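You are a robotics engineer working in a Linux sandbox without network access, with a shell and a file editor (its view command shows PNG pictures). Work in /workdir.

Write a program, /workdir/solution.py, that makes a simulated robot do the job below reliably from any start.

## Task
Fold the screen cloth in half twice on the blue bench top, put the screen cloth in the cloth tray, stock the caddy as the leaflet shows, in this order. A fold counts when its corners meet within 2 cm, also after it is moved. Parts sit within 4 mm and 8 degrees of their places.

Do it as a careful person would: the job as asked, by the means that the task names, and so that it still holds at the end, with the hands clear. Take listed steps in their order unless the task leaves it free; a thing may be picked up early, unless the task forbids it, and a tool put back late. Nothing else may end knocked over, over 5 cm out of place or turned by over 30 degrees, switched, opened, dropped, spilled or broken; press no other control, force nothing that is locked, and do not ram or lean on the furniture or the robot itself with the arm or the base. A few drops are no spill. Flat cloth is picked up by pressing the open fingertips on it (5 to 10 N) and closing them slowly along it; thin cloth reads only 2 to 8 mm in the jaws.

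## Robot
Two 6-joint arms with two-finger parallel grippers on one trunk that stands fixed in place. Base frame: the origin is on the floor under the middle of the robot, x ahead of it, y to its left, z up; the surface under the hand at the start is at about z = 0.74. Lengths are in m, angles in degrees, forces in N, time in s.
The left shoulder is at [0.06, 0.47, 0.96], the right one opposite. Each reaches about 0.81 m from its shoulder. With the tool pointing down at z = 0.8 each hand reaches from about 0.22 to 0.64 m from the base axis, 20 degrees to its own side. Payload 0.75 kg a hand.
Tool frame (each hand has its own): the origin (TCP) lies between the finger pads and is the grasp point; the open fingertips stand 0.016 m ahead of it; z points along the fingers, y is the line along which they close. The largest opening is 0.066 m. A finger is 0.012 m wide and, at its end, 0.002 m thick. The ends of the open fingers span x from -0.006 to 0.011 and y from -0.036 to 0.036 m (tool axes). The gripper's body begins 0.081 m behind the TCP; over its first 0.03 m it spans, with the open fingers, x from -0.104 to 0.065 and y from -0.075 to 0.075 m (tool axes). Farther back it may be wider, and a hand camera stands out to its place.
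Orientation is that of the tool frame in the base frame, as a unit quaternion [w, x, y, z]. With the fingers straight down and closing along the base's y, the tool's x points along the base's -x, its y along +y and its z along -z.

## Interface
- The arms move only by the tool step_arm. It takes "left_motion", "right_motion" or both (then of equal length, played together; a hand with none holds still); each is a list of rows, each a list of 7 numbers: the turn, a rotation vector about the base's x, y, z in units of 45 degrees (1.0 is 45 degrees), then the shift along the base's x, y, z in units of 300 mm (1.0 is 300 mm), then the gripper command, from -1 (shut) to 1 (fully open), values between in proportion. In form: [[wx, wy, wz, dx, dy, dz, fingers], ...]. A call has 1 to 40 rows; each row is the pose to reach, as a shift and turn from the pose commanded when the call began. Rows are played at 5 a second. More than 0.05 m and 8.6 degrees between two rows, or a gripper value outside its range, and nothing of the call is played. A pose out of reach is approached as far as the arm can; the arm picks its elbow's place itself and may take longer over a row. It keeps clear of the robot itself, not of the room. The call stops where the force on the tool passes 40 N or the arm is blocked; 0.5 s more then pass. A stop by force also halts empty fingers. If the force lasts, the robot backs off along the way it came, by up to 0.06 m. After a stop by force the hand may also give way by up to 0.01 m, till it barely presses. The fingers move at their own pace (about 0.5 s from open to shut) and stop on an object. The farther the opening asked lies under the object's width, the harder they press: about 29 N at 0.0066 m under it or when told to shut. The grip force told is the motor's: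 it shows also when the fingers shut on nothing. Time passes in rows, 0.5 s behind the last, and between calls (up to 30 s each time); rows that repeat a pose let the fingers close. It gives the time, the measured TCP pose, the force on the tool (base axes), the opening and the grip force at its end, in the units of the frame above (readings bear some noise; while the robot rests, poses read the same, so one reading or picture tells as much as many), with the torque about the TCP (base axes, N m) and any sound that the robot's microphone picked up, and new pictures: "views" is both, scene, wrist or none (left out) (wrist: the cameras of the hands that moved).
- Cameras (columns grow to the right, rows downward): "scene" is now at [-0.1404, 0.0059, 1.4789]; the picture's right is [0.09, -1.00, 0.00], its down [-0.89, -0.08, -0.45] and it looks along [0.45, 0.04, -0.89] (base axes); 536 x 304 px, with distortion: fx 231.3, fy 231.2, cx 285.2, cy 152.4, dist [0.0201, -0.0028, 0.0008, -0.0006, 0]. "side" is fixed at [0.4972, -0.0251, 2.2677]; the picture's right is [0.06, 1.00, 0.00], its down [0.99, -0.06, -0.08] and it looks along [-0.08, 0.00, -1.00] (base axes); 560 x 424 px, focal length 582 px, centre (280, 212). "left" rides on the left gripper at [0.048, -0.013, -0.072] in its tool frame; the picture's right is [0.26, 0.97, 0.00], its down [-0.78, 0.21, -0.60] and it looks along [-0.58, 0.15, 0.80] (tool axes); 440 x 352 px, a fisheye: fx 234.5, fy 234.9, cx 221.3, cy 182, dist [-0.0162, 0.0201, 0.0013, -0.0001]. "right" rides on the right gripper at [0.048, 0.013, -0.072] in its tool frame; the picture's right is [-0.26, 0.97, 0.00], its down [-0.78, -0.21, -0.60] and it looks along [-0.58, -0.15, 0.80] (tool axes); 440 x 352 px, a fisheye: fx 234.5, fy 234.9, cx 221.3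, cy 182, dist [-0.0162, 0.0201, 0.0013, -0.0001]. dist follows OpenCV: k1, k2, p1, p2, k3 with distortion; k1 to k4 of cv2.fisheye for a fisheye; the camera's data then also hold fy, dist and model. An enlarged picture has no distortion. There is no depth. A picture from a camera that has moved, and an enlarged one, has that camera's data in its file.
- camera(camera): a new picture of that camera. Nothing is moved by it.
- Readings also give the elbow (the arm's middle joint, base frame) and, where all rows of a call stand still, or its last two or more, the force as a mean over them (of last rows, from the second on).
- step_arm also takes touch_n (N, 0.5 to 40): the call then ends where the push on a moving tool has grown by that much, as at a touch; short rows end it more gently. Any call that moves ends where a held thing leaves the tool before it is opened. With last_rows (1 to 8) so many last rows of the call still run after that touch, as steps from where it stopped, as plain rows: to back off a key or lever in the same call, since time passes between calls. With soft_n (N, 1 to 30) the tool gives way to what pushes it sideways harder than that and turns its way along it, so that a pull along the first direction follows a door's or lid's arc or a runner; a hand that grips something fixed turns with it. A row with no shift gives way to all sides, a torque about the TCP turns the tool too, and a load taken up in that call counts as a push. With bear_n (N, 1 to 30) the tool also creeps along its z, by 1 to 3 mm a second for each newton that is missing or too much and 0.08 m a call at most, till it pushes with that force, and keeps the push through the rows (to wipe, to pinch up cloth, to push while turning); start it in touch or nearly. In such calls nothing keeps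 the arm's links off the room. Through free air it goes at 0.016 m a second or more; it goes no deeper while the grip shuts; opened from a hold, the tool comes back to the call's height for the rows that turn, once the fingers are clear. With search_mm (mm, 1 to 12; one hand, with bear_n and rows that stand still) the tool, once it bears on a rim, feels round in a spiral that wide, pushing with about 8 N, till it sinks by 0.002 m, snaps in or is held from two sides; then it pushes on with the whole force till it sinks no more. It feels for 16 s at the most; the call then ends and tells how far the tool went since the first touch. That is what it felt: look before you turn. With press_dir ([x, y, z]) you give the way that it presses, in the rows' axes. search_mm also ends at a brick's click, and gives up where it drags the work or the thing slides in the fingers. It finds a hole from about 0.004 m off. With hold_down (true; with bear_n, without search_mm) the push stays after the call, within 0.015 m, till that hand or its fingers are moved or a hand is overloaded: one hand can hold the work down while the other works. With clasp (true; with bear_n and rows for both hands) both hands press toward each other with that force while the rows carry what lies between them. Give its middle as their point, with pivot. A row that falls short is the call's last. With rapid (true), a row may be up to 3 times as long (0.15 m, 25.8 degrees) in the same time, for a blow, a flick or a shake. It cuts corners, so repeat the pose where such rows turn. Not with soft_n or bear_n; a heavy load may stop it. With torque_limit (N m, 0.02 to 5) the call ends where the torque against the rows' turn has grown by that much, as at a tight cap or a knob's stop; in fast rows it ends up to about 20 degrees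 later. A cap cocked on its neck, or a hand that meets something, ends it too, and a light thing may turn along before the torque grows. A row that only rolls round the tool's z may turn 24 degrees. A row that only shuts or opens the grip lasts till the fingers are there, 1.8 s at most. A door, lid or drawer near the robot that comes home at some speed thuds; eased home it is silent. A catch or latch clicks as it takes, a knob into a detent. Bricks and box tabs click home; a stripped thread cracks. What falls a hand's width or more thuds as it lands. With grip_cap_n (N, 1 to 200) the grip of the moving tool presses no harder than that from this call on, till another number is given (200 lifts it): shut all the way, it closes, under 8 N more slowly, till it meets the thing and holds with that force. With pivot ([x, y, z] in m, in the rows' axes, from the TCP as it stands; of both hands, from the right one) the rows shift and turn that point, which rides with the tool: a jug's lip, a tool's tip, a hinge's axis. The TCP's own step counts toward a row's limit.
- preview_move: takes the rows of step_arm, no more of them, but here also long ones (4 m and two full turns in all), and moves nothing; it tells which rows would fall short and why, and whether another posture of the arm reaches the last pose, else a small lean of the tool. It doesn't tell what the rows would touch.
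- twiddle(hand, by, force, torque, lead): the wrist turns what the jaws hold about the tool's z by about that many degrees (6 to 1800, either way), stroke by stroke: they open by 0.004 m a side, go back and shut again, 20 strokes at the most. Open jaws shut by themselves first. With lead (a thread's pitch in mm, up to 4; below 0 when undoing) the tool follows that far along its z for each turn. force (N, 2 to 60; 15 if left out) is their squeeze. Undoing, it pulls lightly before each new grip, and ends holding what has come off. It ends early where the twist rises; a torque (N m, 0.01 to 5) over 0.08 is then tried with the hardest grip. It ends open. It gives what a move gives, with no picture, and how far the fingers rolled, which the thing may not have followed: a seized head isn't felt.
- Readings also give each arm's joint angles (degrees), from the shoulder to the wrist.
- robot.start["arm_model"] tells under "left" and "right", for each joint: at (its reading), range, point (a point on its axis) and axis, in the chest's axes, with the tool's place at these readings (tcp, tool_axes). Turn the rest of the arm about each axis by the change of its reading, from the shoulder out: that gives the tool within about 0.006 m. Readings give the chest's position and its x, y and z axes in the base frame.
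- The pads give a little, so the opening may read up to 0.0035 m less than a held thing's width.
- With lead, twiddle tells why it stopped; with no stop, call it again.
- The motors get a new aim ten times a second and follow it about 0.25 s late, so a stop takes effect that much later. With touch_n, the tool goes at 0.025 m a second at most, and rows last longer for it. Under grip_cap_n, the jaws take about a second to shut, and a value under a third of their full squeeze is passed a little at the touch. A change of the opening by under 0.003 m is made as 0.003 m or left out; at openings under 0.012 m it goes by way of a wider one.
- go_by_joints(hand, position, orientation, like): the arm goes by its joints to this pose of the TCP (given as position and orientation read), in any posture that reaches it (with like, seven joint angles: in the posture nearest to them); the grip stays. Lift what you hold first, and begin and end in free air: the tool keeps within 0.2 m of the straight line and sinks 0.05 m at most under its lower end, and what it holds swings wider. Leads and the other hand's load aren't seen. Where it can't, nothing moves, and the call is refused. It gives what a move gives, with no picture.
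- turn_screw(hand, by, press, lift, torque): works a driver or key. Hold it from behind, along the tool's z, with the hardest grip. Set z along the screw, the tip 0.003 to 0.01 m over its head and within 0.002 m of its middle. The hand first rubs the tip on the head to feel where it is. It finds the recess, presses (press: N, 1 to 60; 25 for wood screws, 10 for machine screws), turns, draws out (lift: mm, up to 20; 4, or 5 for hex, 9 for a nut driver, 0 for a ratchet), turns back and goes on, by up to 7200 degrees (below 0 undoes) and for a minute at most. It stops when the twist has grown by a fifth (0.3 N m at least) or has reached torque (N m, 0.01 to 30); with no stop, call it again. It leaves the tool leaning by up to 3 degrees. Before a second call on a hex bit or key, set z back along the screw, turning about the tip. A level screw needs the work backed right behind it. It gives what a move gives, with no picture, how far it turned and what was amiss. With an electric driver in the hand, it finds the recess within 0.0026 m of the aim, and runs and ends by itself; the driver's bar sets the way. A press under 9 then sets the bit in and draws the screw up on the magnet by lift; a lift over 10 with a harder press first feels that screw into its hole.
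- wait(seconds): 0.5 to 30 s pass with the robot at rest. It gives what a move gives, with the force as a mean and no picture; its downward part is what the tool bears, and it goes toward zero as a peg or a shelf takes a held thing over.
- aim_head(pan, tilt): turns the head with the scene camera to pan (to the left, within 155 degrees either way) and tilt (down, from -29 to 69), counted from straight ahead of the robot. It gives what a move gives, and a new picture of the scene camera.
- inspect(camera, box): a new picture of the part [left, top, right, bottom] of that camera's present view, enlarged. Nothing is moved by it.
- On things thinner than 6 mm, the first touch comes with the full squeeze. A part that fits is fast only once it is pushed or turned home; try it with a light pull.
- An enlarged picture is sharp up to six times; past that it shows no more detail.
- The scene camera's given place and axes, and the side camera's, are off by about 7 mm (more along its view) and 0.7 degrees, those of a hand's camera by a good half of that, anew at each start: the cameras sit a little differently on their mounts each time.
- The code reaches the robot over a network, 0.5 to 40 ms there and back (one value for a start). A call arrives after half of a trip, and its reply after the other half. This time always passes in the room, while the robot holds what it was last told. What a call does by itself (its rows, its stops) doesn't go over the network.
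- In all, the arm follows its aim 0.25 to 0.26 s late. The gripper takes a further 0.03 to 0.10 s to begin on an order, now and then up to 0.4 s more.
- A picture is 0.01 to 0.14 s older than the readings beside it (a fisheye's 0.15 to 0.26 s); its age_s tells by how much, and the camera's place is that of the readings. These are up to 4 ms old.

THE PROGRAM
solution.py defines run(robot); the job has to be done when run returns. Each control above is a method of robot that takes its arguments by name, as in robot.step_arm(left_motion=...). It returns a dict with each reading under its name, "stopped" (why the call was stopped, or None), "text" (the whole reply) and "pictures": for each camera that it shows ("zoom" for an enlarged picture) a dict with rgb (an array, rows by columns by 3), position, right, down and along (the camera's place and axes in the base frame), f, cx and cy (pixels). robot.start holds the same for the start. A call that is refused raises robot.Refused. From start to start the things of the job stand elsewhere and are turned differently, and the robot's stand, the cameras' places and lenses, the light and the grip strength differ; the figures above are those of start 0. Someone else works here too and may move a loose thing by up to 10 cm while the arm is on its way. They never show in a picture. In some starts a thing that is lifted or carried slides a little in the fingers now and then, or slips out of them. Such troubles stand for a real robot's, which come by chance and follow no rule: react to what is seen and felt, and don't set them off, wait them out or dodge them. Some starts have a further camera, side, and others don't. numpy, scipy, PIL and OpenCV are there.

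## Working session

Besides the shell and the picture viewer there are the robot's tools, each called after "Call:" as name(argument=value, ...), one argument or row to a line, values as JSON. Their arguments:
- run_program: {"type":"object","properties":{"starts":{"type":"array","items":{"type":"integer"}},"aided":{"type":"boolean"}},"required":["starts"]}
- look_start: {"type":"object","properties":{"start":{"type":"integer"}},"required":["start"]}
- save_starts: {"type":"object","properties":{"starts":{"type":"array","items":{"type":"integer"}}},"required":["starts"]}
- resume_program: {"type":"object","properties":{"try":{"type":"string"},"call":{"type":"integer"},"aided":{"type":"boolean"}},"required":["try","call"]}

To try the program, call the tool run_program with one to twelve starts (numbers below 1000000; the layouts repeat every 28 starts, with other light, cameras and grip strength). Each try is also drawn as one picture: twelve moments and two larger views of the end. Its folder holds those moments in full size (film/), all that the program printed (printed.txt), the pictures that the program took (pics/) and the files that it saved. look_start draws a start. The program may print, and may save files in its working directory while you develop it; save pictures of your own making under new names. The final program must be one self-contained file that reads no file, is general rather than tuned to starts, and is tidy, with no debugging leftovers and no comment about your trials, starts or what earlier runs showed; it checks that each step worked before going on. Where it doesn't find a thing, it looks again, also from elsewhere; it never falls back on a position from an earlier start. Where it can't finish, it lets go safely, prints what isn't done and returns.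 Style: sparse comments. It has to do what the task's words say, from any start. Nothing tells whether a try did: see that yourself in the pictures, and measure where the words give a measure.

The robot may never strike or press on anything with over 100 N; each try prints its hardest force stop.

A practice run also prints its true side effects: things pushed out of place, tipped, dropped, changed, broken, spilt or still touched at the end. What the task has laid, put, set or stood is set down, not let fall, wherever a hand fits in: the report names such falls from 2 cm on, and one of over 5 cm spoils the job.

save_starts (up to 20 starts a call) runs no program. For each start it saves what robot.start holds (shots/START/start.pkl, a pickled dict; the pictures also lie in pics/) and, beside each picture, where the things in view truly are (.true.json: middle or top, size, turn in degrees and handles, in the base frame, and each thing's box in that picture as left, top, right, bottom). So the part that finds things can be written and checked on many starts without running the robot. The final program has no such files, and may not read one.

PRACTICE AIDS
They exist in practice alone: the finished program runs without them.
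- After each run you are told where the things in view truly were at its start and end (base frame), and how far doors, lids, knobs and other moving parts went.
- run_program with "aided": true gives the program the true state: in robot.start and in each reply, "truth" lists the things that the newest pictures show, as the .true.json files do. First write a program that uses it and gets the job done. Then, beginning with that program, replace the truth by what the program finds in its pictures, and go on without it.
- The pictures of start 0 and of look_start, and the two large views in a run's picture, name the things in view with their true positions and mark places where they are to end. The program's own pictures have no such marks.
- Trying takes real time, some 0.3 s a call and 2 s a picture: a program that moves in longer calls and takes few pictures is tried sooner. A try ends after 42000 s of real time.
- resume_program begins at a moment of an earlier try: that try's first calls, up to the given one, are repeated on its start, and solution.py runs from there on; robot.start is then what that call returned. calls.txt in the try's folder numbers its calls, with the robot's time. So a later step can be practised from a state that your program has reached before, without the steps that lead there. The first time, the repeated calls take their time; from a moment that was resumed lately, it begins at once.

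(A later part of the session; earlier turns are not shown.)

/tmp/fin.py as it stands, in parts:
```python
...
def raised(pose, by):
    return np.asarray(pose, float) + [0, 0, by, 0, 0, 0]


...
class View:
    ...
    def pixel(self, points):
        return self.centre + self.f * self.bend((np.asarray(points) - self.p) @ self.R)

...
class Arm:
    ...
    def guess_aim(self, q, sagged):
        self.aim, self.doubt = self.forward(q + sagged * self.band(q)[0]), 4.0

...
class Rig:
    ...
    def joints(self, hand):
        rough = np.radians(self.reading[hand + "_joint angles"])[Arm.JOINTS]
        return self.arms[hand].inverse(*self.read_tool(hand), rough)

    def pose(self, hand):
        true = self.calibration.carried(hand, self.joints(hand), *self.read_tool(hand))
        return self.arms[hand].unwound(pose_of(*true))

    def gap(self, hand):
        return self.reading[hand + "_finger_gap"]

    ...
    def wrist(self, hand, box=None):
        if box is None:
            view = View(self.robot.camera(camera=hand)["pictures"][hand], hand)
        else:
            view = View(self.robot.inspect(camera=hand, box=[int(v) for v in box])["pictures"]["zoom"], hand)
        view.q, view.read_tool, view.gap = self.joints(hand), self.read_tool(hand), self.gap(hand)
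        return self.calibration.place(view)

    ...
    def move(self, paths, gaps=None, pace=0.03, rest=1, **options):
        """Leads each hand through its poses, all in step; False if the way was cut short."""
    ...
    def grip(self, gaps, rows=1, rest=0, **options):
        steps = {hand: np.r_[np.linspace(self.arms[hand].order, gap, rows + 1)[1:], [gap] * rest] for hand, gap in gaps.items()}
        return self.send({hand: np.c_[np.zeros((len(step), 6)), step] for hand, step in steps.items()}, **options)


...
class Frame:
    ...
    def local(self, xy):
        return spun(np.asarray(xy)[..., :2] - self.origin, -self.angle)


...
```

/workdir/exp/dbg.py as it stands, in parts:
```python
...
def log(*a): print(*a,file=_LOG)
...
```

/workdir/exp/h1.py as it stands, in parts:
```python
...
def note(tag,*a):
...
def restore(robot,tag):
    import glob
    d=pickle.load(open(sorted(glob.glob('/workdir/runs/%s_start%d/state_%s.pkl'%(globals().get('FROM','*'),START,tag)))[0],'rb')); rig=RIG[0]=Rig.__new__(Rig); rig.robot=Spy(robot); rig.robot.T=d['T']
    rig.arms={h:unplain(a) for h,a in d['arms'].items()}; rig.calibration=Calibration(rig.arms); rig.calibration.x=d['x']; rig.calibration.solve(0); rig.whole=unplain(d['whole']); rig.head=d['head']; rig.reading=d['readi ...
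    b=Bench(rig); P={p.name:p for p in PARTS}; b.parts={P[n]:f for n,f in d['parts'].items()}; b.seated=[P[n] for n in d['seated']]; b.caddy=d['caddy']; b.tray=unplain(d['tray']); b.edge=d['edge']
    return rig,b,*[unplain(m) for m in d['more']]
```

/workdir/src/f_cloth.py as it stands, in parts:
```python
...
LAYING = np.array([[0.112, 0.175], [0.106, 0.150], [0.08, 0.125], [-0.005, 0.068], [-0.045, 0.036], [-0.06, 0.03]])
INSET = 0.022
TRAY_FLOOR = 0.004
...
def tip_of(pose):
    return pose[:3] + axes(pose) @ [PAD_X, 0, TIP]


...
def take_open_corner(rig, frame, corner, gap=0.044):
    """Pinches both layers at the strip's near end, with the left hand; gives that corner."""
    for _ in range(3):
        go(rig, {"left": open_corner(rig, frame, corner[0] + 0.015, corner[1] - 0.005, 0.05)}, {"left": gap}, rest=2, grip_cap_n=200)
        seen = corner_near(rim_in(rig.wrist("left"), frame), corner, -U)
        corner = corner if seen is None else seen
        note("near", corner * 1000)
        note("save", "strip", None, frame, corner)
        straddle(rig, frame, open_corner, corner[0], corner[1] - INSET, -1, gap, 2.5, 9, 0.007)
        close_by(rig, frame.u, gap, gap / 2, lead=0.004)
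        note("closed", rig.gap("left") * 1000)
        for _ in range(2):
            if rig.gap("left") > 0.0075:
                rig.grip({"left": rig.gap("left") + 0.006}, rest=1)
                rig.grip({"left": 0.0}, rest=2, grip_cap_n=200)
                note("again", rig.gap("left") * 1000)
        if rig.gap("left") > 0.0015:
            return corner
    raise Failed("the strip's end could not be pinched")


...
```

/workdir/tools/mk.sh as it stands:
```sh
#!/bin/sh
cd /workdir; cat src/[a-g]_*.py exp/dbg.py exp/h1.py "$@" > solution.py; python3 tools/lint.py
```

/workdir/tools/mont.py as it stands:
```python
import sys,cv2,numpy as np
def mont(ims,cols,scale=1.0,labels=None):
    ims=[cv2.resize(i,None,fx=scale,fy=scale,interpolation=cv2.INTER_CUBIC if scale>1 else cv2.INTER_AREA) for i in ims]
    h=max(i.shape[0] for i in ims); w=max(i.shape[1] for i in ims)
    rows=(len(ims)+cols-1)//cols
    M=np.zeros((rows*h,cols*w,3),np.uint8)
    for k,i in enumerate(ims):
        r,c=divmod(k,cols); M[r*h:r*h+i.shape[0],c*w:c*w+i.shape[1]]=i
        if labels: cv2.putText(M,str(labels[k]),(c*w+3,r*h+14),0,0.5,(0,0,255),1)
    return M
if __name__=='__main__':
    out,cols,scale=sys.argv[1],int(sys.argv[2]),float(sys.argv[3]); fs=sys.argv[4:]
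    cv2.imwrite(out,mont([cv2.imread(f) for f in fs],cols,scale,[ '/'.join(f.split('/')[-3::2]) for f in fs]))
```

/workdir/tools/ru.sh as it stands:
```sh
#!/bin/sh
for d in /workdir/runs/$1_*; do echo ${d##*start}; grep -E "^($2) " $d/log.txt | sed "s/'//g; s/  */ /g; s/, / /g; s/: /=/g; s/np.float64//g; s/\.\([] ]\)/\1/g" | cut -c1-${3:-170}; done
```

Call:
resume_program(
  try="113_start343",
  call=66,
  aided=true,
)

```text
start 343: the program ran to its end; ended at 123 s after 12 calls; force stops 0; side effects: cs cloth is still touched; picture: runs/133_start343/film.png
truly, at the start (base frame, m): screen cloth middle [0.418, 0.014, 0.741], its own corners [[0.25, 0.142, 0.741], [0.289, -0.153, 0.741], [0.584, -0.109, 0.742], [0.545, 0.177, 0.741]], 100% lying open; blue bench top top [0.535, -0.025, 0.74], turned -90.0 degrees; cloth tray inside top [0.385, 0.31, 0.744], turned -90.0 degrees; cleaning caddy middle [0.491, -0.402, 0.754], turned -100.0 degrees; solvent bottle middle [0.251, -0.336, 0.793], turned -157.0 degrees; screen spray middle [0.341, -0.402, 0.794], turned 72.0 degrees; finger cot tube middle [0.331, -0.223, 0.775], turned -139.0 degrees; air blower middle [0.351, -0.326, 0.794], turned -103.0 degrees; swab tube middle [0.206, -0.4, 0.783], turned 161.0 degrees; lens brush middle [0.498, -0.223, 0.78], turned -71.0 degrees; inspection torch middle [0.243, -0.488, 0.782], turned -122.0 degrees; sticker tub middle [0.27, -0.187, 0.769], turned 3.0 degrees; cloth tray middle [0.385, 0.31, 0.752], turned -90.0 degrees; leaflet middle [0.755, -0.314, 0.873], turned -88.0 degrees
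truly, at the end (base frame, m): screen cloth middle [0.359, 0.087, 0.76], its own corners [[0.502, 0.158, 0.741], [0.256, 0.155, 0.803], [0.257, 0.153, 0.797], [0.49, 0.133, 0.741]], 46% lying open; blue bench top top [0.535, -0.025, 0.74], turned -90.0 degrees; cloth tray inside top [0.385, 0.31, 0.744], turned -90.0 degrees; cleaning caddy middle [0.491, -0.402, 0.754], turned -100.0 degrees; solvent bottle middle [0.251, -0.336, 0.793], turned -157.0 degrees; screen spray middle [0.341, -0.402, 0.794], turned 72.0 degrees; finger cot tube middle [0.331, -0.223, 0.775], turned -139.0 degrees; air blower middle [0.351, -0.326, 0.794], turned -103.0 degrees; swab tube middle [0.206, -0.4, 0.783], turned 161.0 degrees; lens brush middle [0.498, -0.223, 0.78], turned -71.0 degrees; inspection torch middle [0.243, -0.488, 0.782], turned -122.0 degrees; sticker tub middle [0.27, -0.187, 0.769], turned 3.0 degrees; cloth tray middle [0.385, 0.31, 0.752], turned -90.0 degrees
```

Call:
resume_program(
  try="113_start339",
  call=63,
  aided=true,
)

```text
start 339: the program ran to its end; ended at 118 s after 12 calls; force stops 0; side effects: cs cloth is still touched; picture: runs/134_start339/film.png
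truly, at the start (base frame, m): screen cloth middle [0.457, 0.018, 0.741], its own corners [[0.303, 0.163, 0.741], [0.311, -0.135, 0.741], [0.61, -0.122, 0.742], [0.6, 0.167, 0.741]], 100% lying open; blue bench top top [0.585, -0.025, 0.74], turned -90.0 degrees; cloth tray inside top [0.435, 0.31, 0.744], turned -90.0 degrees; cleaning caddy middle [0.546, -0.325, 0.754], turned -91.0 degrees; solvent bottle middle [0.39, -0.497, 0.793], turned -140.0 degrees; screen spray middle [0.364, -0.224, 0.794], turned -172.0 degrees; finger cot tube middle [0.261, -0.328, 0.775], turned -76.0 degrees; air blower middle [0.297, -0.207, 0.794], turned 120.0 degrees; swab tube middle [0.429, -0.283, 0.783], turned -7.0 degrees; lens brush middle [0.446, -0.42, 0.78], turned -14.0 degrees; inspection torch middle [0.323, -0.293, 0.782], turned -31.0 degrees; sticker tub middle [0.348, -0.408, 0.769], turned 25.0 degrees; cloth tray middle [0.435, 0.31, 0.752], turned -90.0 degrees
truly, at the end (base frame, m): screen cloth middle [0.361, 0.087, 0.759], its own corners [[0.505, 0.157, 0.741], [0.259, 0.159, 0.804], [0.26, 0.156, 0.797], [0.509, 0.141, 0.742]], 46% lying open; blue bench top top [0.585, -0.025, 0.74], turned -90.0 degrees; cloth tray inside top [0.435, 0.31, 0.744], turned -90.0 degrees; cleaning caddy middle [0.546, -0.325, 0.754], turned -91.0 degrees; solvent bottle middle [0.39, -0.497, 0.793], turned -140.0 degrees; screen spray middle [0.364, -0.224, 0.794], turned -172.0 degrees; finger cot tube middle [0.261, -0.328, 0.775], turned -76.0 degrees; air blower middle [0.297, -0.207, 0.794], turned 120.0 degrees; swab tube middle [0.429, -0.283, 0.783], turned -7.0 degrees; lens brush middle [0.446, -0.42, 0.78], turned -14.0 degrees; inspection torch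 middle [0.323, -0.293, 0.782], turned -31.0 degrees; sticker tub middle [0.348, -0.408, 0.769], turned 25.0 degrees; cloth tray middle [0.435, 0.31, 0.752], turned -90.0 degrees
```

Call:
resume_program(
  try="113_start340",
  call=87,
  aided=true,
)

```text
start 340: the program ran to its end; ended at 168 s after 12 calls; force stops 0; side effects: cs cloth is still touched; picture: runs/135_start340/film.png
truly, at the start (base frame, m): screen cloth middle [0.408, 0.162, 0.741], its own corners [[0.249, 0.301, 0.741], [0.268, 0.004, 0.741], [0.566, 0.028, 0.742], [0.545, 0.316, 0.741]], 100% lying open; blue bench top top [0.535, 0.125, 0.74], turned -90.0 degrees; cloth tray inside top [0.385, 0.46, 0.744], turned -90.0 degrees; cleaning caddy middle [0.465, -0.237, 0.754], turned -92.0 degrees; solvent bottle middle [0.212, -0.112, 0.793], turned -21.0 degrees; screen spray middle [0.48, -0.032, 0.794], turned -90.0 degrees; finger cot tube middle [0.293, -0.414, 0.775], turned 147.0 degrees; air blower middle [0.338, -0.203, 0.794], turned -84.0 degrees; swab tube middle [0.289, -0.329, 0.783], turned 60.0 degrees; lens brush middle [0.314, -0.14, 0.78], turned -93.0 degrees; inspection torch middle [0.256, -0.038, 0.782], turned 156.0 degrees; sticker tub middle [0.225, -0.371, 0.769], turned -43.0 degrees; cloth tray middle [0.385, 0.46, 0.752], turned -90.0 degrees
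truly, at the end (base frame, m): screen cloth middle [0.38, 0.092, 0.759], its own corners [[0.464, 0.225, 0.741], [0.255, 0.092, 0.814], [0.261, 0.09, 0.81], [0.482, 0.214, 0.742]], 45% lying open; blue bench top top [0.535, 0.125, 0.74], turned -90.0 degrees; cloth tray inside top [0.385, 0.46, 0.744], turned -90.0 degrees; cleaning caddy middle [0.465, -0.237, 0.754], turned -92.0 degrees; solvent bottle middle [0.212, -0.112, 0.793], turned -21.0 degrees; screen spray middle [0.574, -0.401, 0.794], turned -128.0 degrees; finger cot tube middle [0.293, -0.414, 0.775], turned 147.0 degrees; air blower middle [0.338, -0.203, 0.794], turned -84.0 degrees; swab tube middle [0.289, -0.329, 0.783], turned 60.0 degrees; lens brush middle [0.314, -0.14, 0.78], turned -93.0 degrees; inspection torch middle [0.256, -0.038, 0.782], turned 156.0 degrees; sticker tub middle [0.225, -0.371, 0.769], turned -43.0 degrees; leaflet middle [0.702, -0.089, 0.873], turned -78.0 degrees; cloth tray middle [0.385, 0.46, 0.752], turned -90.0 degrees
```

Call:
resume_program(
  try="113_start343",
  call=66,
  aided=true,
)

```text
start 343: the program ran to its end; ended at 123 s after 12 calls; force stops 0; side effects: cs cloth is still touched; picture: runs/136_start343/film.png
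truly, at the start (base frame, m): screen cloth middle [0.418, 0.014, 0.741], its own corners [[0.25, 0.142, 0.741], [0.289, -0.153, 0.741], [0.584, -0.109, 0.742], [0.545, 0.177, 0.741]], 100% lying open; blue bench top top [0.535, -0.025, 0.74], turned -90.0 degrees; cloth tray inside top [0.385, 0.31, 0.744], turned -90.0 degrees; cleaning caddy middle [0.491, -0.402, 0.754], turned -100.0 degrees; solvent bottle middle [0.251, -0.336, 0.793], turned -157.0 degrees; screen spray middle [0.341, -0.402, 0.794], turned 72.0 degrees; finger cot tube middle [0.331, -0.223, 0.775], turned -139.0 degrees; air blower middle [0.351, -0.326, 0.794], turned -103.0 degrees; swab tube middle [0.206, -0.4, 0.783], turned 161.0 degrees; lens brush middle [0.498, -0.223, 0.78], turned -71.0 degrees; inspection torch middle [0.243, -0.488, 0.782], turned -122.0 degrees; sticker tub middle [0.27, -0.187, 0.769], turned 3.0 degrees; cloth tray middle [0.385, 0.31, 0.752], turned -90.0 degrees; leaflet middle [0.755, -0.314, 0.873], turned -88.0 degrees
truly, at the end (base frame, m): screen cloth middle [0.36, 0.085, 0.759], its own corners [[0.507, 0.149, 0.741], [0.249, 0.153, 0.804], [0.257, 0.154, 0.796], [0.49, 0.131, 0.741]], 46% lying open; blue bench top top [0.535, -0.025, 0.74], turned -90.0 degrees; cloth tray inside top [0.385, 0.31, 0.744], turned -90.0 degrees; cleaning caddy middle [0.491, -0.402, 0.754], turned -100.0 degrees; solvent bottle middle [0.251, -0.336, 0.793], turned -157.0 degrees; screen spray middle [0.341, -0.402, 0.794], turned 72.0 degrees; finger cot tube middle [0.331, -0.223, 0.775], turned -139.0 degrees; air blower middle [0.351, -0.326, 0.794], turned -103.0 degrees; swab tube middle [0.206, -0.4, 0.783], turned 161.0 degrees; lens brush middle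 [0.498, -0.223, 0.78], turned -71.0 degrees; inspection torch middle [0.243, -0.488, 0.782], turned -122.0 degrees; sticker tub middle [0.27, -0.187, 0.769], turned 3.0 degrees; cloth tray middle [0.385, 0.31, 0.752], turned -90.0 degrees
```

Call:
resume_program(
  try="113_start339",
  call=63,
  aided=true,
)

```text
start 339: the program ran to its end; ended at 119 s after 12 calls; force stops 0; side effects: cs cloth is still touched; picture: runs/137_start339/film.png
truly, at the start (base frame, m): screen cloth middle [0.457, 0.018, 0.741], its own corners [[0.303, 0.163, 0.741], [0.311, -0.135, 0.741], [0.61, -0.122, 0.742], [0.6, 0.167, 0.741]], 100% lying open; blue bench top top [0.585, -0.025, 0.74], turned -90.0 degrees; cloth tray inside top [0.435, 0.31, 0.744], turned -90.0 degrees; cleaning caddy middle [0.546, -0.325, 0.754], turned -91.0 degrees; solvent bottle middle [0.39, -0.497, 0.793], turned -140.0 degrees; screen spray middle [0.364, -0.224, 0.794], turned -172.0 degrees; finger cot tube middle [0.261, -0.328, 0.775], turned -76.0 degrees; air blower middle [0.297, -0.207, 0.794], turned 120.0 degrees; swab tube middle [0.429, -0.283, 0.783], turned -7.0 degrees; lens brush middle [0.446, -0.42, 0.78], turned -14.0 degrees; inspection torch middle [0.323, -0.293, 0.782], turned -31.0 degrees; sticker tub middle [0.348, -0.408, 0.769], turned 25.0 degrees; cloth tray middle [0.435, 0.31, 0.752], turned -90.0 degrees
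truly, at the end (base frame, m): screen cloth middle [0.364, 0.079, 0.759], its own corners [[0.514, 0.139, 0.742], [0.25, 0.155, 0.803], [0.255, 0.156, 0.796], [0.513, 0.128, 0.741]], 46% lying open; blue bench top top [0.585, -0.025, 0.74], turned -90.0 degrees; cloth tray inside top [0.435, 0.31, 0.744], turned -90.0 degrees; cleaning caddy middle [0.546, -0.325, 0.754], turned -91.0 degrees; solvent bottle middle [0.39, -0.497, 0.793], turned -140.0 degrees; screen spray middle [0.364, -0.224, 0.794], turned -172.0 degrees; finger cot tube middle [0.261, -0.328, 0.775], turned -76.0 degrees; air blower middle [0.297, -0.207, 0.794], turned 120.0 degrees; swab tube middle [0.429, -0.283, 0.783], turned -7.0 degrees; lens brush middle [0.446, -0.42, 0.78], turned -14.0 degrees; inspection torch middle [0.323, -0.293, 0.782], turned -31.0 degrees; sticker tub middle [0.348, -0.408, 0.769], turned 25.0 degrees; cloth tray middle [0.435, 0.31, 0.752], turned -90.0 degrees
```

```bash
cd /workdir && for r in 129 130 131 132 133 134 135 136 137; do tools/ru.sh $r 'C|N' | tr '\n' ' '; echo; done; python3 tools/mont.py v/a.png 6 0.55 $(for r in 129 130 131 132 133 134 135 136 137; do echo runs/${r}_*/t_c.png runs/${r}_*/t_l.png; done)
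```

```text
340 N land #5 [-5.5 4.9] -5.6 3.6 3.8 C take #11 (-6 14 -1) (-4 4 -4) c3,c2 (98 54) (-160 53) closed 3.2 up 3.2 
343 N land #6 [-5.3 3.1] None 3.7 3.3 C take #12 (15 20 0) (-2 1 8) c3,c2 (75 59) (-157 60) closed 8.6 up 4.4 
339 N land #5 [-6.4 4.4] None 4.2 3.3 C take #11 (0 11 1) (-4 1 9) c3,c2 (102 50) (-159 61) closed 9.2 up 9.2 
340 N land #5 [-6.3 5.1] None 3.6 3.6 C take #11 (-3 12 1) (-0 -1 2) c3,c2 (99 54) (-158 58) closed 4.6 up 4.6 
343 N land #5 [-5.6 4 ] None 3.9 3.4 C take #11 (10 26 0) (-1 2 6) c3,c2 (79 53) (-154 59) closed 4.7 up 4.4 
339 N land #5 [-4.5 2.3] None 4.3 3.7 C take #11 (-5 16 -1) (-1 3 7) c3,c2 (97 61) (-152 62) closed 5.5 up 5.1 
340 N land #5 [-5.5 5.1] -5.8 3.3 3.5 C take #11 (-11 18 -1) (-5 4 4) c3,c2 (93 66) (-160 50) closed 3.5 up 3.5 
343 N land #5 [-6.8 4.1] None 3.9 3.2 C take #11 (16 19 0) (-8 -1 8) c3,c2 (79 51) (-155 60) closed 6.0 up 5.7 
339 N land #5 [-6.8 3.5] None 4.1 3.3 C take #11 (0 11 1) (-5 -1 7) c3,c2 (102 48) (-157 62) closed 5.9 up 4.9 
```

View /workdir/v/a.png

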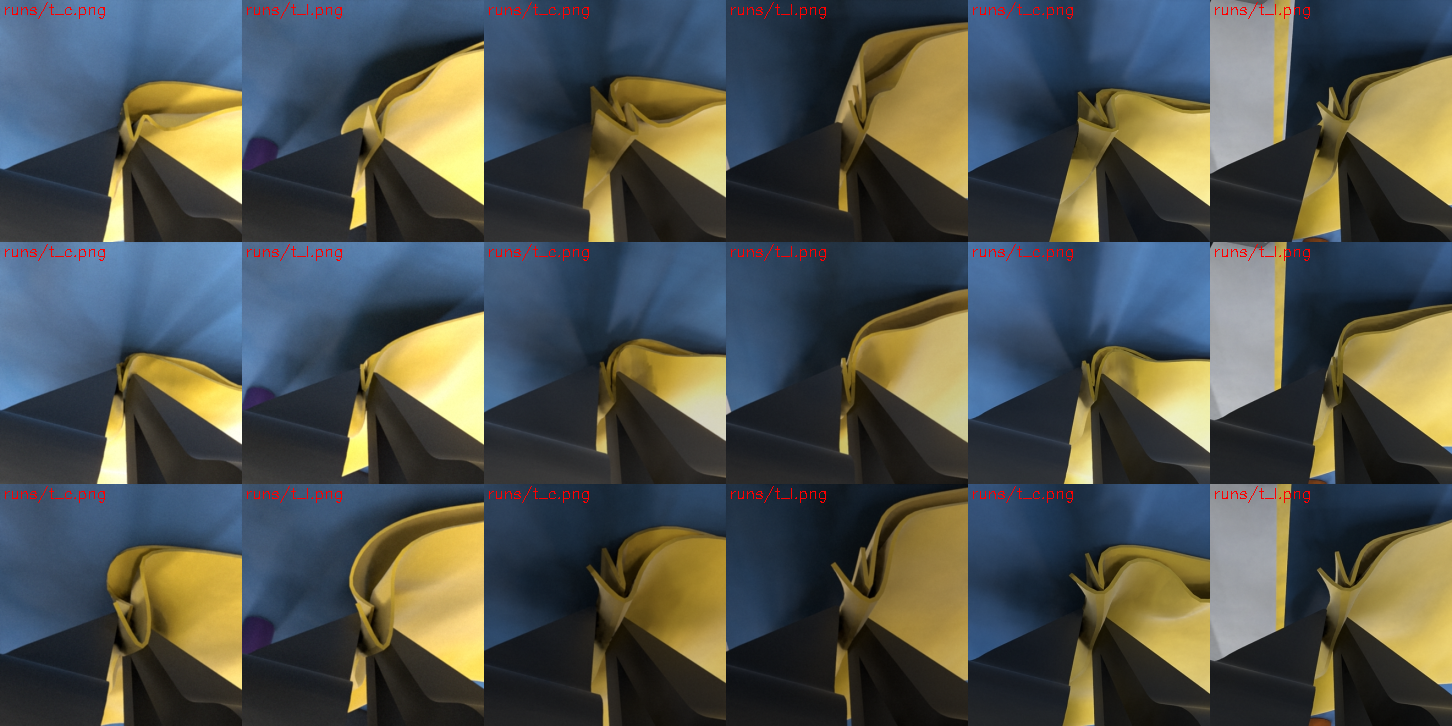

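```bash
cd /workdir
python3 - <<'E'
import re
p='/workdir/src/f_cloth.py'; s=open(p).read()
s=s.replace("INSET = 0.022","INSET = 0.014").replace("corner[1] - INSET, -1, gap, 2.5, 9, 0.007)","corner[1] - INSET, -1, gap, 3.1, 6)").replace("gap / 2, lead=0.004)","gap / 2, lead=0.002)")
open(p,'w').write(s)
E
tools/ru.sh 113 'C|R|FAILED' 130 | grep -v "^C land\|^C mid\|^C hold" | awk 'BEGIN{p=0} /^(337|346|344|345|347)$/{p=1} /^(336|338|339|340|341|342|343)$/{p=0} p'; ls runs/113_start337
```

```text
337
C f1 #55 (3 3 1) (1 2 2) c3,c2 (150 58) (-146 70) [-146.5 71.4] [156 63] [ nan 10.4]
C take #69 (2 3 1) (-3 2 6) c3,c2 (117 49) (-132 68) 4.0 45.7
C far #72 (2 3 1) (-3 1 5) c3,c2 (117 49) (28 60) [122.3 63 ] [120.5 54 ]
C f2 #79 (-1 4 2) (-21 -131 6) (2 -145 18) max 150 top 49 c3 (16 -29 0) 
C tap #88 (-1 4 2) (-21 -131 6) (2 -145 18) max 150 top 49 c3 (16 -29 0) 
FAILED #98 the folded cloths corner is not to be seen
FAILED #98 end
R cloth max 150 xy 150 off (22 -418 6) | parts true [-345 77.1] z-29 t0 true [-228 -324.2] z-29 t0 true [-207 86.6] z-29 t0 true [
344
C f1 #76 (4 6 1) (4 7 2) c3,c2 (146 65) (-152 61) [-152.2 70 ] [152.1 71.9] [nan 1.5]
C take #90 (2 6 1) (-3 5 6) c3,c2 (88 65) (-160 62) 4.7 68.7
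C far #93 (2 6 1) (-2 5 6) c3,c2 (88 65) (-7 65) [95.4 71.9] [92.7 69.7]
C f2 #100 (1 6 1) (-1 2 16) (-7 -3 22) max 24 top 23 c3 (85 74 0) 
C tap #106 (1 6 1) (4 3 10) (-1 0 15) max 15 top 16 c3 (85 74 0) 
C first #110 (1 6 1) (4 3 10) (-1 0 15) max 15 top 16 c3 (85 74 0) [88.7 79.2] [-5.3 -5.5]
C tap #115 (1 6 1) (4 3 10) (-1 0 15) max 15 top 16 c3 (85 74 0) 
C seen #119 (1 6 1) (4 3 10) (-1 0 15) max 15 top 16 c3 (85 74 0) [88.7 79.9] [-5 -5.8] 0.0 5.7
C down #134 (3 6 1) (4 3 10) (-11 2 14) max 20 top 37 c3 (74 72 4) 10.4
C first #141 (2 5 1) (4 2 10) (-11 2 14) max 19 top 22 c3 (71 73 4) [77.5 78.5] [-17 -5.3]
C tap #147 (2 5 1) (4 2 10) (-11 2 13) max 18 top 22 c3 (71 74 4) 
C seen #151 (2 5 1) (4 2 10) (-11 2 13) max 18 top 22 c3 (71 74 4) [77.5 80.3] [-15.5 -5 ] 0.0 15.6
C pinched #157 (2 5 2) (3 3 9) (-20 -3 23) max 31 top 37 c3 (53 78 4) 2.5
C drawn #164 (3 5 2) (5 3 5) (1 2 8) max 8 top 22 c3 (61 78 4) [68.8 84.3] [-3.8 -4.3]
C tap #170 (3 5 2) (5 3 5) (3 3 7) max 8 top 22 c3 (61 78 4) 
C seen #174 (3 5 2) (5 3 5) (3 3 7) max 8 top 22 c3 (61 78 4) [68 84.3] [-1 -3.3] 0.0 1.0
FAILED #176 end
R cloth max 8 xy 6 off (-6 4 4) | parts true [-186.5 -217.4] z-29 t0 true [-266.5 -96.6] z-29 t0 true [-265.5 -59.8] z-29 t0 true 
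345
C f1 #61 (4 5 1) (4 7 2) c3,c2 (148 61) (-150 61) [-149.1 68.9] [153.7 68.1] [nan 6.1]
C take #73 (3 5 1) (-9 3 7) c3,c2 (92 51) (-162 61) 4.8 71.7
C far #76 (2 6 1) (-8 3 7) c3,c2 (92 51) (-7 61) [94 68.1] [96.3 57.9]
C f2 #83 (2 6 1) (2 2 16) (-4 -4 20) max 22 top 21 c3 (91 53 0) 
C tap #89 (3 5 1) (7 3 10) (3 -3 14) max 15 top 20 c3 (90 54 0) 
C first #93 (3 5 1) (7 3 10) (3 -3 14) max 15 top 20 c3 (90 54 0) [96.8 59.9] [-3.5 -9.3]
C tap #99 (2 6 1) (7 2 9) (3 -3 13) max 15 top 20 c3 (90 55 0) 
C seen #103 (2 6 1) (7 2 9) (3 -3 13) max 15 top 20 c3 (90 55 0) [96.8 60.4] [-3.3 -8.5] 0.5 6.2
C down #118 (3 4 2) (4 1 9) (-7 -1 14) max 16 top 37 c3 (73 67 4) 9.2
C first #125 (4 4 2) (5 1 9) (-7 0 14) max 17 top 21 c3 (69 67 4) [73.8 73 ] [-11 -6.5]
C tap #131 (4 4 2) (5 -0 9) (-7 -1 14) max 17 top 21 c3 (69 68 4) 
C seen #135 (4 4 2) (5 -0 9) (-7 -1 14) max 17 top 21 c3 (69 68 4) [73.3 74 ] [-10.8 -6.3] 0.3 11.0
C pinched #142 (5 2 2) (6 -0 7) (-27 -18 43) max 56 top 48 c3 (63 69 4) 2.2
C drawn #149 (4 2 2) (5 -0 7) (-8 -3 25) max 26 top 30 c3 (64 69 4) [69 75.8] [-15.3 -6.5]
C tap #155 (4 2 2) (6 -0 7) (-3 1 17) max 17 top 23 c3 (64 69 4) 
C seen #159 (4 2 2) (6 -0 7) (-3 1 17) max 17 top 23 c3 (64 69 4) [69 76] [-8.5 -5 ] 0.3 8.5
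FAILED #161 end
R cloth max 17 xy 9 off (4 26 4) | parts true [-198.5 157.6] z-29 t0 true [-184.5 -36.7] z-29 t0 true [ 62.5 269.1] z-29 t0 true [
346
C f1 #58 (4 9 0) (4 6 2) c3,c2 (145 62) (-154 61) [-152.3 68.1] [150.4 71 ] [nan 2.7]
C take #72 (0 11 0) (-2 4 5) c3,c2 (65 71) (-186 63) 5.1 90.0
C far #75 (0 11 0) (-2 4 4) c3,c2 (65 71) (-36 66) [72.4 71 ] [69.4 79.3]
C f2 #82 (0 11 0) (3 11 15) (-5 5 20) max 21 top 21 c3 (65 71 0) 
C tap #88 (0 11 0) (8 11 11) (2 7 15) max 17 top 21 c3 (65 71 0) 
C first #92 (0 11 0) (8 11 11) (2 7 15) max 17 top 21 c3 (65 71 0) [72.7 83.1] [-6.5 -5.3]
C tap #98 (0 11 0) (8 11 10) (2 7 15) max 17 top 21 c3 (65 71 0) 
C seen #102 (0 11 0) (8 11 10) (2 7 15) max 17 top 21 c3 (65 71 0) [73.2 83.3] [-6.5 -5.8] 3.8 4.8
C down #117 (1 7 1) (8 9 10) (-6 11 14) max 19 top 41 c3 (64 67 4) 4.1
C first #124 (1 8 1) (9 10 10) (-6 12 14) max 19 top 28 c3 (61 66 4) [69 76.3] [-14.8 -0.8]
C tap #130 (1 7 1) (9 9 10) (-6 11 14) max 19 top 28 c3 (61 67 4) 
C seen #134 (1 7 1) (9 9 10) (-6 11 14) max 19 top 28 c3 (61 67 4) [69 76.8] [-14.5 -1.5] 2.3 13.0
C pinched #141 (1 7 1) (8 13 8) (-11 3 28) max 30 top 43 c3 (40 73 4) 2.3
C drawn #148 (0 7 1) (8 13 5) (21 6 4) max 22 top 28 c3 (41 74 4) [63.5 86.8] [-0.5 -7.8]
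C tap #155 (0 7 1) (8 13 4) (21 5 3) max 22 top 28 c3 (41 74 4) 
C seen #159 (0 7 1) (8 13 4) (21 5 3) max 22 top 28 c3 (41 74 4) [63.5 87.5] [-0.8 -7.5] 2.3 4.6
FAILED #161 end
R cloth max 22 xy 22 off (-1 25 5) | parts true [-85.4 210.1] z-29 t0 true [-242.7 181.5] z-29 t0 true [-181 -167.8] z-29 t0 true 
347
C f1 #58 (1 10 0) (0 2 2) c3,c2 (145 61) (-154 64) [-153.4 67.6] [147.1 72.5] [ nan -0.4]
C take #75 (-0 10 0) (-1 1 7) c3,c2 (125 59) (-124 63) 8.0 33.1
C far #78 (-0 10 0) (-1 2 7) c3,c2 (125 59) (27 68) [126 72.5] [127.1 68.7]
C f2 #85 (-0 10 0) (-4 10 15) (-11 6 20) max 23 top 21 c3 (125 59 0) 
C tap #92 (-0 10 0) (-1 11 11) (-5 7 14) max 16 top 18 c3 (125 59 0) 
C first #96 (-0 10 0) (-1 11 11) (-5 7 14) max 16 top 18 c3 (125 59 0) [125.9 70.5] [-5.2 -3.8]
C tap #101 (-0 10 0) (-1 11 11) (-6 8 14) max 17 top 18 c3 (125 59 0) 
C seen #105 (-0 10 0) (-1 11 11) (-6 8 14) max 17 top 18 c3 (125 59 0) [125.6 70.5] [-5.7 -3.3] 0.0 5.8
C down #120 (2 7 1) (0 8 11) (-12 7 15) max 20 top 38 c3 (77 64 4) 10.3
C first #127 (3 7 1) (1 8 11) (-12 7 15) max 21 top 20 c3 (72 64 4) [75 74.3] [-14.5 -2.8]
C tap #133 (2 7 1) (0 8 11) (-12 7 14) max 20 top 20 c3 (73 64 4) 
C seen #137 (2 7 1) (0 8 11) (-12 7 14) max 20 top 20 c3 (73 64 4) [74.8 74.8] [-14.5 -3.3] 0.0 14.5
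C pinched #144 (4 5 1) (3 7 11) (-31 4 30) max 45 top 41 c3 (60 65 4) 2.5
C drawn #151 (4 5 1) (2 7 11) (-4 10 12) max 16 top 20 c3 (61 66 4) [65 77.5] [-8.3 -1.8]
C tap #157 (4 5 1) (3 8 10) (-4 11 12) max 17 top 20 c3 (61 65 4) 
C seen #161 (4 5 1) (3 8 10) (-4 11 12) max 17 top 20 c3 (61 65 4) [64.3 77 ] [-7 -1.5] 0.0 7.2
FAILED #163 end
R cloth max 17 xy 12 off (7 30 4) | parts true [-203.5 -30.6] z-29 t0 true [ -47.7 -221.7] z-29 t0 true [-87.1 -98.5] z-29 t0 true
calls.txt
film
film.png
k_004z.pkl
k_006r.pkl
k_008r.pkl
k_010r.pkl
k_012r.pkl
k_014z.pkl
k_016z.pkl
k_018l.pkl
k_020l.pkl
k_022l.pkl
k_024l.pkl
k_026z.pkl
k_027z.pkl
k_029z.pkl
k_031r.pkl
k_034z.pkl
k_036z.pkl
k_037l.pkl
k_038r.pkl
k_040z.pkl
k_050z.pkl
k_055z.pkl
k_056z.pkl
k_058l.pkl
k_064l.pkl
k_069l.pkl
k_070z.pkl
k_072l.pkl
k_073z.pkl
k_080z.pkl
k_089z.pkl
k_091l.pkl
k_092l.pkl
k_094l.pkl
k_095l.pkl
k_097l.pkl
k_098l.pkl
k_102z.pkl
log.txt
pics
printed.txt
s_004z.png
s_006r.png
s_008r.png
s_010r.png
s_012r.png
s_014z.png
s_016z.png
s_018l.png
s_020l.png
s_022l.png
s_024l.png
s_026z.png
s_027z.png
s_029z.png
s_031r.png
s_034z.png
s_036z.png
s_037l.png
s_038r.png
s_040z.png
s_050z.png
s_055z.png
s_056z.png
s_058l.png
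s_064l.png
s_069l.png
s_070z.png
s_072l.png
s_073z.png
s_080z.png
s_089z.png
s_091l.png
s_092l.png
s_094l.png
s_095l.png
s_097l.png
s_098l.png
s_102z.png
solution.py
state_strip.pkl
```

```bash
cd /workdir && sed -n 1,75p src/c_see.py; cat exp/dbg.py exp/e51.py tools/ost.py; grep -h SAVE runs/113_*/log.txt | tr '\n' ' '; sed -n 72,80p runs/113_start337/calls.txt | cut -c1-200
```

```text
FINGER_RIM = np.array([[0.0108, 0.0068, 0.005], [0.0082, 0.0005, TIP], [-0.0023, 0.0, TIP], [-0.0062, 0.001, 0.005]])


def find_tips(views):
    """The outer corners of the two open fingertips: tool points and their pixels."""
    view = views[-1]
    (p, R), (c, C) = view.read_tool, view.given
    light = blur(np.log(np.max([v.rgb.max(2) for v in views], axis=0) + 20), 0.7)
    shifts = np.stack(np.meshgrid(*[np.arange(-24, 24.1, 0.5)] * 2), -1).reshape(-1, 2)
    tips, pixels = [], []
    for side in (-1, 1):
        rim = (FINGER_RIM + [0, view.gap / 2, 0]) * [1, side, 1]
        rim_pixels = view.centre + view.f * view.bend((p + rim @ R.T - c) @ C)
        score = 0
        for a, b in zip(rim_pixels[:-1], rim_pixels[1:]):
            out = left_of(unit(b - a)) * -np.sign(cross2(b - a, rim_pixels.mean(0) - a))
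            line = np.linspace(a, b, 10)[1:-1] + shifts[:, None]
            score = score + np.minimum(sample(light, line + 1.2 * out) - sample(light, line - 1.2 * out), 0.8).mean(1)
        if score.max() < 0.8:
            return None
        tips.append(rim[1])
        pixels.append(rim_pixels[1] + shifts[score.argmax()])
    return np.array(tips), np.array(pixels)


def yellow(rgb):
    r, g, b = np.moveaxis(rgb, -1, 0)
    return (g - b > 0.2 * g + 12) & (g > 0.64 * r) & (g < 1.08 * r) & (r > 0.42 * np.percentile(r, 97))


def blue(rgb):
    r, g, b = np.moveaxis(rgb, -1, 0)
    return (b - r > 0.3 * b + 6) & (b > 1.1 * g) & (g > 1.1 * r)


def pale(rgb):
    return (np.ptp(rgb, axis=-1) < 0.22 * rgb.max(-1)) & (rgb.max(-1) > 0.45 * np.percentile(rgb.max(-1), 97))


def largest(mask):
    count, labels, stats, _ = cv2.connectedComponentsWithStats(mask.astype(np.uint8))
    return labels == 1 + stats[1:, cv2.CC_STAT_AREA].argmax() if count > 1 else np.zeros_like(mask, bool)


def cloth_rim(view, ground=blue):
    """Pixels where the cloth borders on what it lies on, and their outward directions."""
    rgb = blur(view.rgb, 0.8)
    contours = cv2.findContours(yellow(rgb).astype(np.uint8), cv2.RETR_EXTERNAL, cv2.CHAIN_APPROX_NONE)[0]
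    if not contours:
        return np.zeros((0, 2)), np.zeros((0, 2))
    least = max(map(cv2.contourArea, contours)) / 12
    rims = [gaussian_filter1d(c[:, 0].astype(float), 1.5, axis=0, mode="wrap") for c in contours if cv2.contourArea(c) >= least]
    rim = np.vstack(rims)
    out = left_of(unit(np.vstack([np.roll(r, -3, 0) - np.roll(r, 3, 0) for r in rims])))
    steps = np.arange(-4, 4.1, 0.25)
    across = sample(rgb[..., 0] - rgb[..., 2], rim[:, None] + out[:, None] * steps[:, None])
    inner, outer = across[:, :4].mean(1, keepdims=True), across[:, -4:].mean(1, keepdims=True)
    share = np.clip((across - outer) / np.maximum(inner - outer, 1), 0, 1).mean(1)
    good = (sample(ground(rgb).astype(np.float32), rim + 4 * out) > 0.9) & view.shows(rim, 6)
    return (rim + out * (8.25 * share - 4.125)[:, None])[good], out[good]


def rim_on_bench(view, pixels, out):
    points = view.ground(pixels, CLOTH_Z)
    along = unit(view.ground(pixels + left_of(out), CLOTH_Z) - points)
    normals = left_of(along)
    return points, normals * np.sign((normals * (view.ground(pixels + out, CLOTH_Z) - points)).sum(1))[:, None]


def match_rim(rig, view, scene):
    """Ties a hand camera to the scene camera by the cloth's rim; False if they do not agree."""
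    calibration = rig.calibration
    scene_pixels, scene_out = cloth_rim(scene)
    pixels, out = cloth_rim(view)
    if min(len(pixels), len(scene_pixels)) < 60:
import os,time,pickle
np.set_printoptions(precision=4,suppress=True,linewidth=200)
_LOG=open('log.txt','w',buffering=1)
def log(*a): print(*a,file=_LOG)
START=int(os.getcwd().split('start')[-1].split('_')[0]); K=START//28
class Spy:
    def __init__(s,rb): s.rb=rb; s.start=rb.start; s.Refused=rb.Refused; s.T={t['name']:t for t in rb.start.get('truth',[])}; s.T0=dict(s.T); s.n=0
    def __getattr__(s,n):
        def f(**k):
            r=getattr(s.rb,n)(**k); s.n+=1
            for t in r.get('truth',[]) or []:
                o=s.T.get(t['name']); key='centre' if 'centre' in t else 'top'
                if o and key in t and t['name']!='screen cloth' and abs(o[key][2]-t[key][2])<0.002 and abs(t[key][2]-s.T0.get(t['name'],o)[key][2])<0.002 and np.hypot(*(np.array(o[key])-t[key])[:2])>0.008: log('MOVED call',s.n,t['name'],o[key],t[key])
                if o and t['name']=='screen cloth' and min(o['lies_open'],t['lies_open'])>0.95 and np.hypot(*(np.array(o[key])-t[key])[:2])>0.008: log('MOVED call',s.n,t['name'],o[key],t[key])
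                s.T[t['name']]=t
            if r.get('stopped'): log('STOP call',s.n,r['stopped'])
            elif n=='step_arm' and any(w in r['text'] for w in('short','reach','could not','limit')): log('SHORT call',s.n,[l[max(0,max(l.find(w) for w in('short','reach','limit'))-100):][:200] for l in r['text'].split('\n') if any(w in l for w in('short','reach','could not','limit'))][0][-200:])
            return r
        return f
def st(rig,tag,*hs):
    for h in hs or HANDS: log(tag,'#',rig.robot.n,h,rig.pose(h).round(3),'gap',rig.gap(h),'F',rig.reading[h+'_force'],rig.reading[h+'_grip_force'])
def tc(rig): return np.array(rig.robot.T['screen cloth']['own_corners'])

_dc=do_cloth
def do_cloth(rig,bench,undone):
    try: _dc(rig,bench,undone)
    except Failed as e: note("FAILED",e)
    undone[:]=['x']; raise Failed('end')
"""offline: load(run,start,tag) -> namespace g, rig, bench, more"""
import glob,os,types,sys
def load(run,start,tag='strip',extra=''):
    os.makedirs('/tmp/o_start%d'%start,exist_ok=True); os.chdir('/tmp/o_start%d'%start)
    src=''.join(open(f).read() for f in sorted(glob.glob('/workdir/src/[a-g]_*.py'))+['/workdir/exp/dbg.py','/workdir/exp/h1.py'])+extra
    g={'__name__':'x'}; exec(compile(src,'sol','exec'),g); g['FROM']=run
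    r=g['restore'](types.SimpleNamespace(start={},Refused=Exception),tag); os.chdir('/workdir')
    return (types.SimpleNamespace(**g),g)+tuple(r)
SAVE strip 79 SAVE packet 118 SAVE tray 135 SAVE strip 59 SAVE strip 62 SAVE packet 107 SAVE tray 124 SAVE strip 63 SAVE packet 109 SAVE tray 126 SAVE strip 87 SAVE packet 136 SAVE tray 154 SAVE strip 84 SAVE packet 125 SAVE tray 142 SAVE strip 78 SAVE packet 121 SAVE tray 138 SAVE strip 66 SAVE packet 112 SAVE tray 129 SAVE strip 80 SAVE packet 121 SAVE tray 138 SAVE strip 65 SAVE packet 105 SAVE tray 122 SAVE strip 62 SAVE packet 104 SAVE tray 121 SAVE strip 62 SAVE packet 107 SAVE tray 124 72 122.8 s camera
73 122.8 s inspect
74 125.4 s step_arm
75 126.6 s step_arm
76 128.1 s step_arm
77 129.7 s step_arm
78 131.4 s step_arm
79 137.8 s step_arm
80 137.8 s inspect
```

View /workdir/runs/113_start337/film.png

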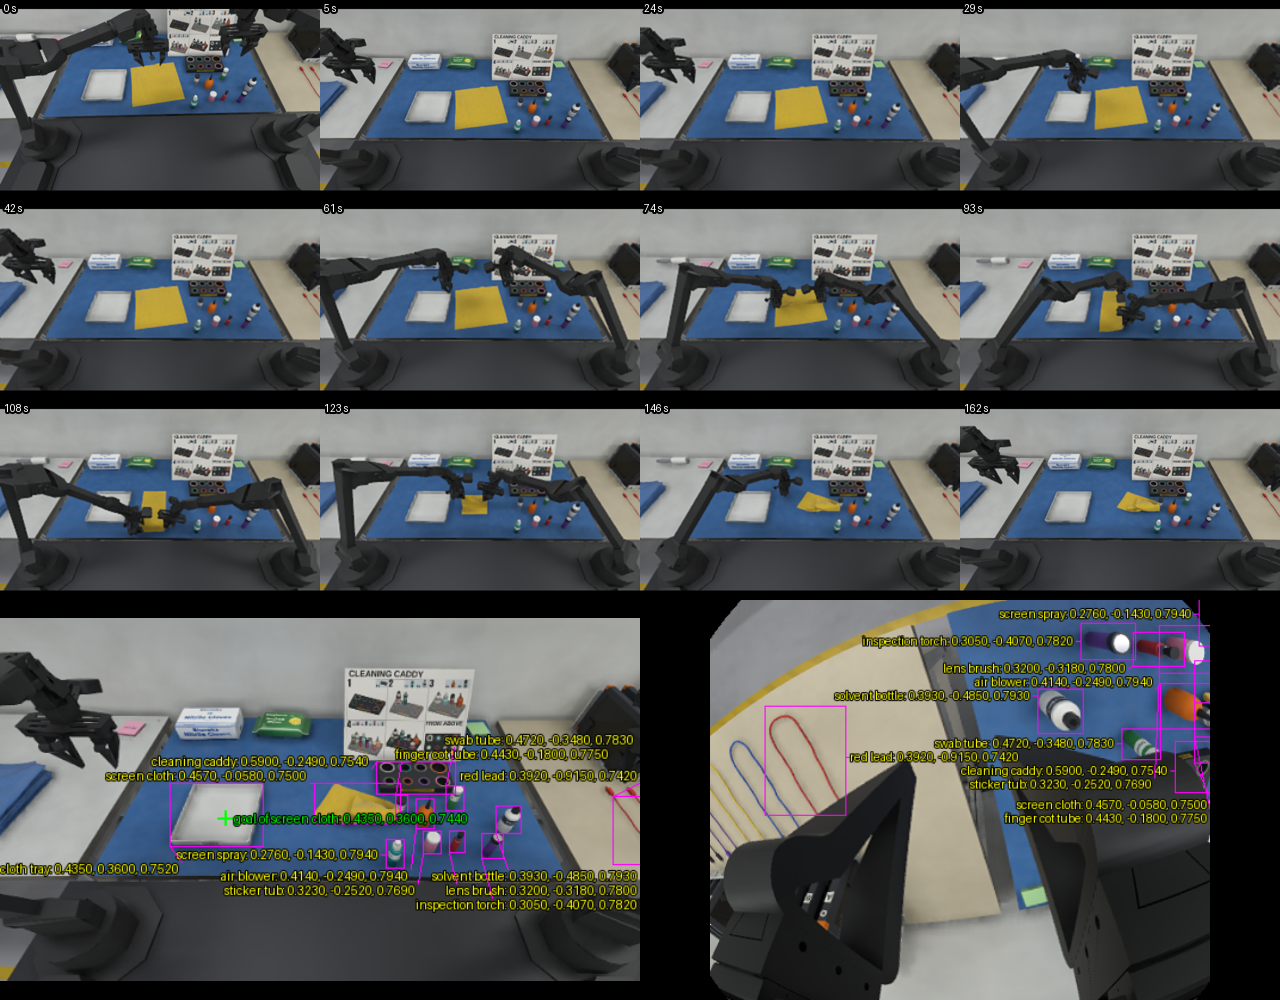

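```bash
cd /workdir && cat > exp/e56.py <<'E'
FROM='113'
def tips(rig,hand,tag):
    v=rig.wrist(hand); p=v.pixel(tip_of(rig.pose(hand))); h=95
    z=rig.wrist(hand,[max(0,p[0]-h*1.25),p[1]-h*1.1,p[0]+h*1.25,min(351,p[1]+h*.9)]); cv2.imwrite('t_%s.png'%tag,z.rgb[...,::-1].astype(np.uint8))
def fresh(rig,robot):
    rig.reading.update({k:v for k,v in robot.start.items() if k!='pictures'})
    for h,a in rig.arms.items(): a.guess_aim(rig.joints(h),1); a.order=rig.gap(h)
def run(robot):
    rig,bench,frame,corner=restore(robot,'strip'); fresh(rig,robot)
    tips(rig,'right','0'); p=rig.pose('right'); q=rig.pose('left'); log(frame.local(tip_of(p)),tip_of(p)[2],rig.gap('right'),p)
    for k,z in enumerate((0.02,0.043,0.07)):
        rig.move({'right':raised(p,z),'left':raised(q,z)},pace=0.015); tips(rig,'right',str(k+1)); note('cloth',frame,'up')
    rig.grip({'right':0.05},rest=2); tips(rig,'right','4'); note('cloth',frame,'open')
    rig.move({'right':raised(p,0.1)},pace=0.015); tips(rig,'right','5'); note('cloth',frame,'up')
E
tools/mk.sh exp/e56.py
```

```text
(no output)
```

Call:
resume_program(
  try="113_start337",
  call=77,
  aided=true,
)

```text
start 337: the program ran to its end; ended at 139 s after 22 calls; force stops 0; side effects: cs cloth is still touched; picture: runs/138_start337/film.png
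truly, at the start (base frame, m): screen cloth middle [0.454, 0.068, 0.741], its own corners [[0.282, 0.191, 0.741], [0.33, -0.103, 0.741], [0.624, -0.05, 0.742], [0.576, 0.234, 0.741]], 100% lying open; blue bench top top [0.585, 0.025, 0.74], turned -90.0 degrees; cloth tray inside top [0.435, 0.36, 0.744], turned -90.0 degrees; cleaning caddy middle [0.59, -0.249, 0.754], turned -90.0 degrees; solvent bottle middle [0.393, -0.485, 0.793], turned -72.0 degrees; screen spray middle [0.276, -0.143, 0.794], turned -8.0 degrees; finger cot tube middle [0.443, -0.18, 0.775], turned 6.0 degrees; air blower middle [0.414, -0.249, 0.794], turned -133.0 degrees; swab tube middle [0.472, -0.348, 0.783], turned 159.0 degrees; lens brush middle [0.32, -0.318, 0.78], turned 58.0 degrees; inspection torch middle [0.305, -0.407, 0.782], turned 4.0 degrees; sticker tub middle [0.323, -0.252, 0.769], turned -159.0 degrees; cloth tray middle [0.435, 0.36, 0.752], turned -90.0 degrees
truly, at the end (base frame, m): screen cloth middle [0.492, 0.077, 0.766], its own corners [[0.533, 0.168, 0.742], [0.566, 0.122, 0.757], [0.537, 0.107, 0.748], [0.531, 0.164, 0.741]], 22% lying open; blue bench top top [0.585, 0.025, 0.74], turned -90.0 degrees; cloth tray inside top [0.435, 0.36, 0.744], turned -90.0 degrees; cleaning caddy middle [0.59, -0.249, 0.754], turned -90.0 degrees; solvent bottle middle [0.393, -0.485, 0.793], turned -72.0 degrees; screen spray middle [0.276, -0.143, 0.794], turned -8.0 degrees; finger cot tube middle [0.443, -0.18, 0.775], turned 6.0 degrees; air blower middle [0.414, -0.249, 0.794], turned -133.0 degrees; swab tube middle [0.472, -0.348, 0.783], turned 159.0 degrees; lens brush middle [0.32, -0.318, 0.78], turned 58.0 degrees; inspection torch middle [0.305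, -0.407, 0.782], turned 4.0 degrees; sticker tub middle [0.323, -0.252, 0.769], turned -159.0 degrees; cloth tray middle [0.435, 0.36, 0.752], turned -90.0 degrees; pack of surface wipes middle [0.855, 0.225, 0.766], turned -93.0 degrees; leaflet middle [0.777, -0.223, 0.873], turned -90.0 degrees
```

```bash
cd /workdir && cat runs/138_*/log.txt; tail -5 runs/138_*/printed.txt; python3 tools/mont.py v/a.png 3 1 runs/138_*/t_?.png
```

```text
[ 0.0894 -0.0788] 0.7533005843905622 0.0242 [ 0.5144  0.031   0.7668  3.6387  8.6535 34.3448]
C up #5 (2 4 1) (-8 2 22) (-28 -9 12) max 34 top 36 c3 (116 51 0) 
C up #9 (2 4 1) (7 -3 16) (-14 -14 9) max 25 top 61 c3 (116 51 0) 
C up #13 (2 4 1) (26 -22 10) (-0 -29 8) max 37 top 87 c3 (116 51 0) 
C open #17 (2 4 1) (36 -37 9) (6 -40 5) max 54 top 82 c3 (116 51 0) 
C up #21 (2 4 1) (32 -44 16) (2 -57 7) max 61 top 110 c3 (116 51 0) 
```

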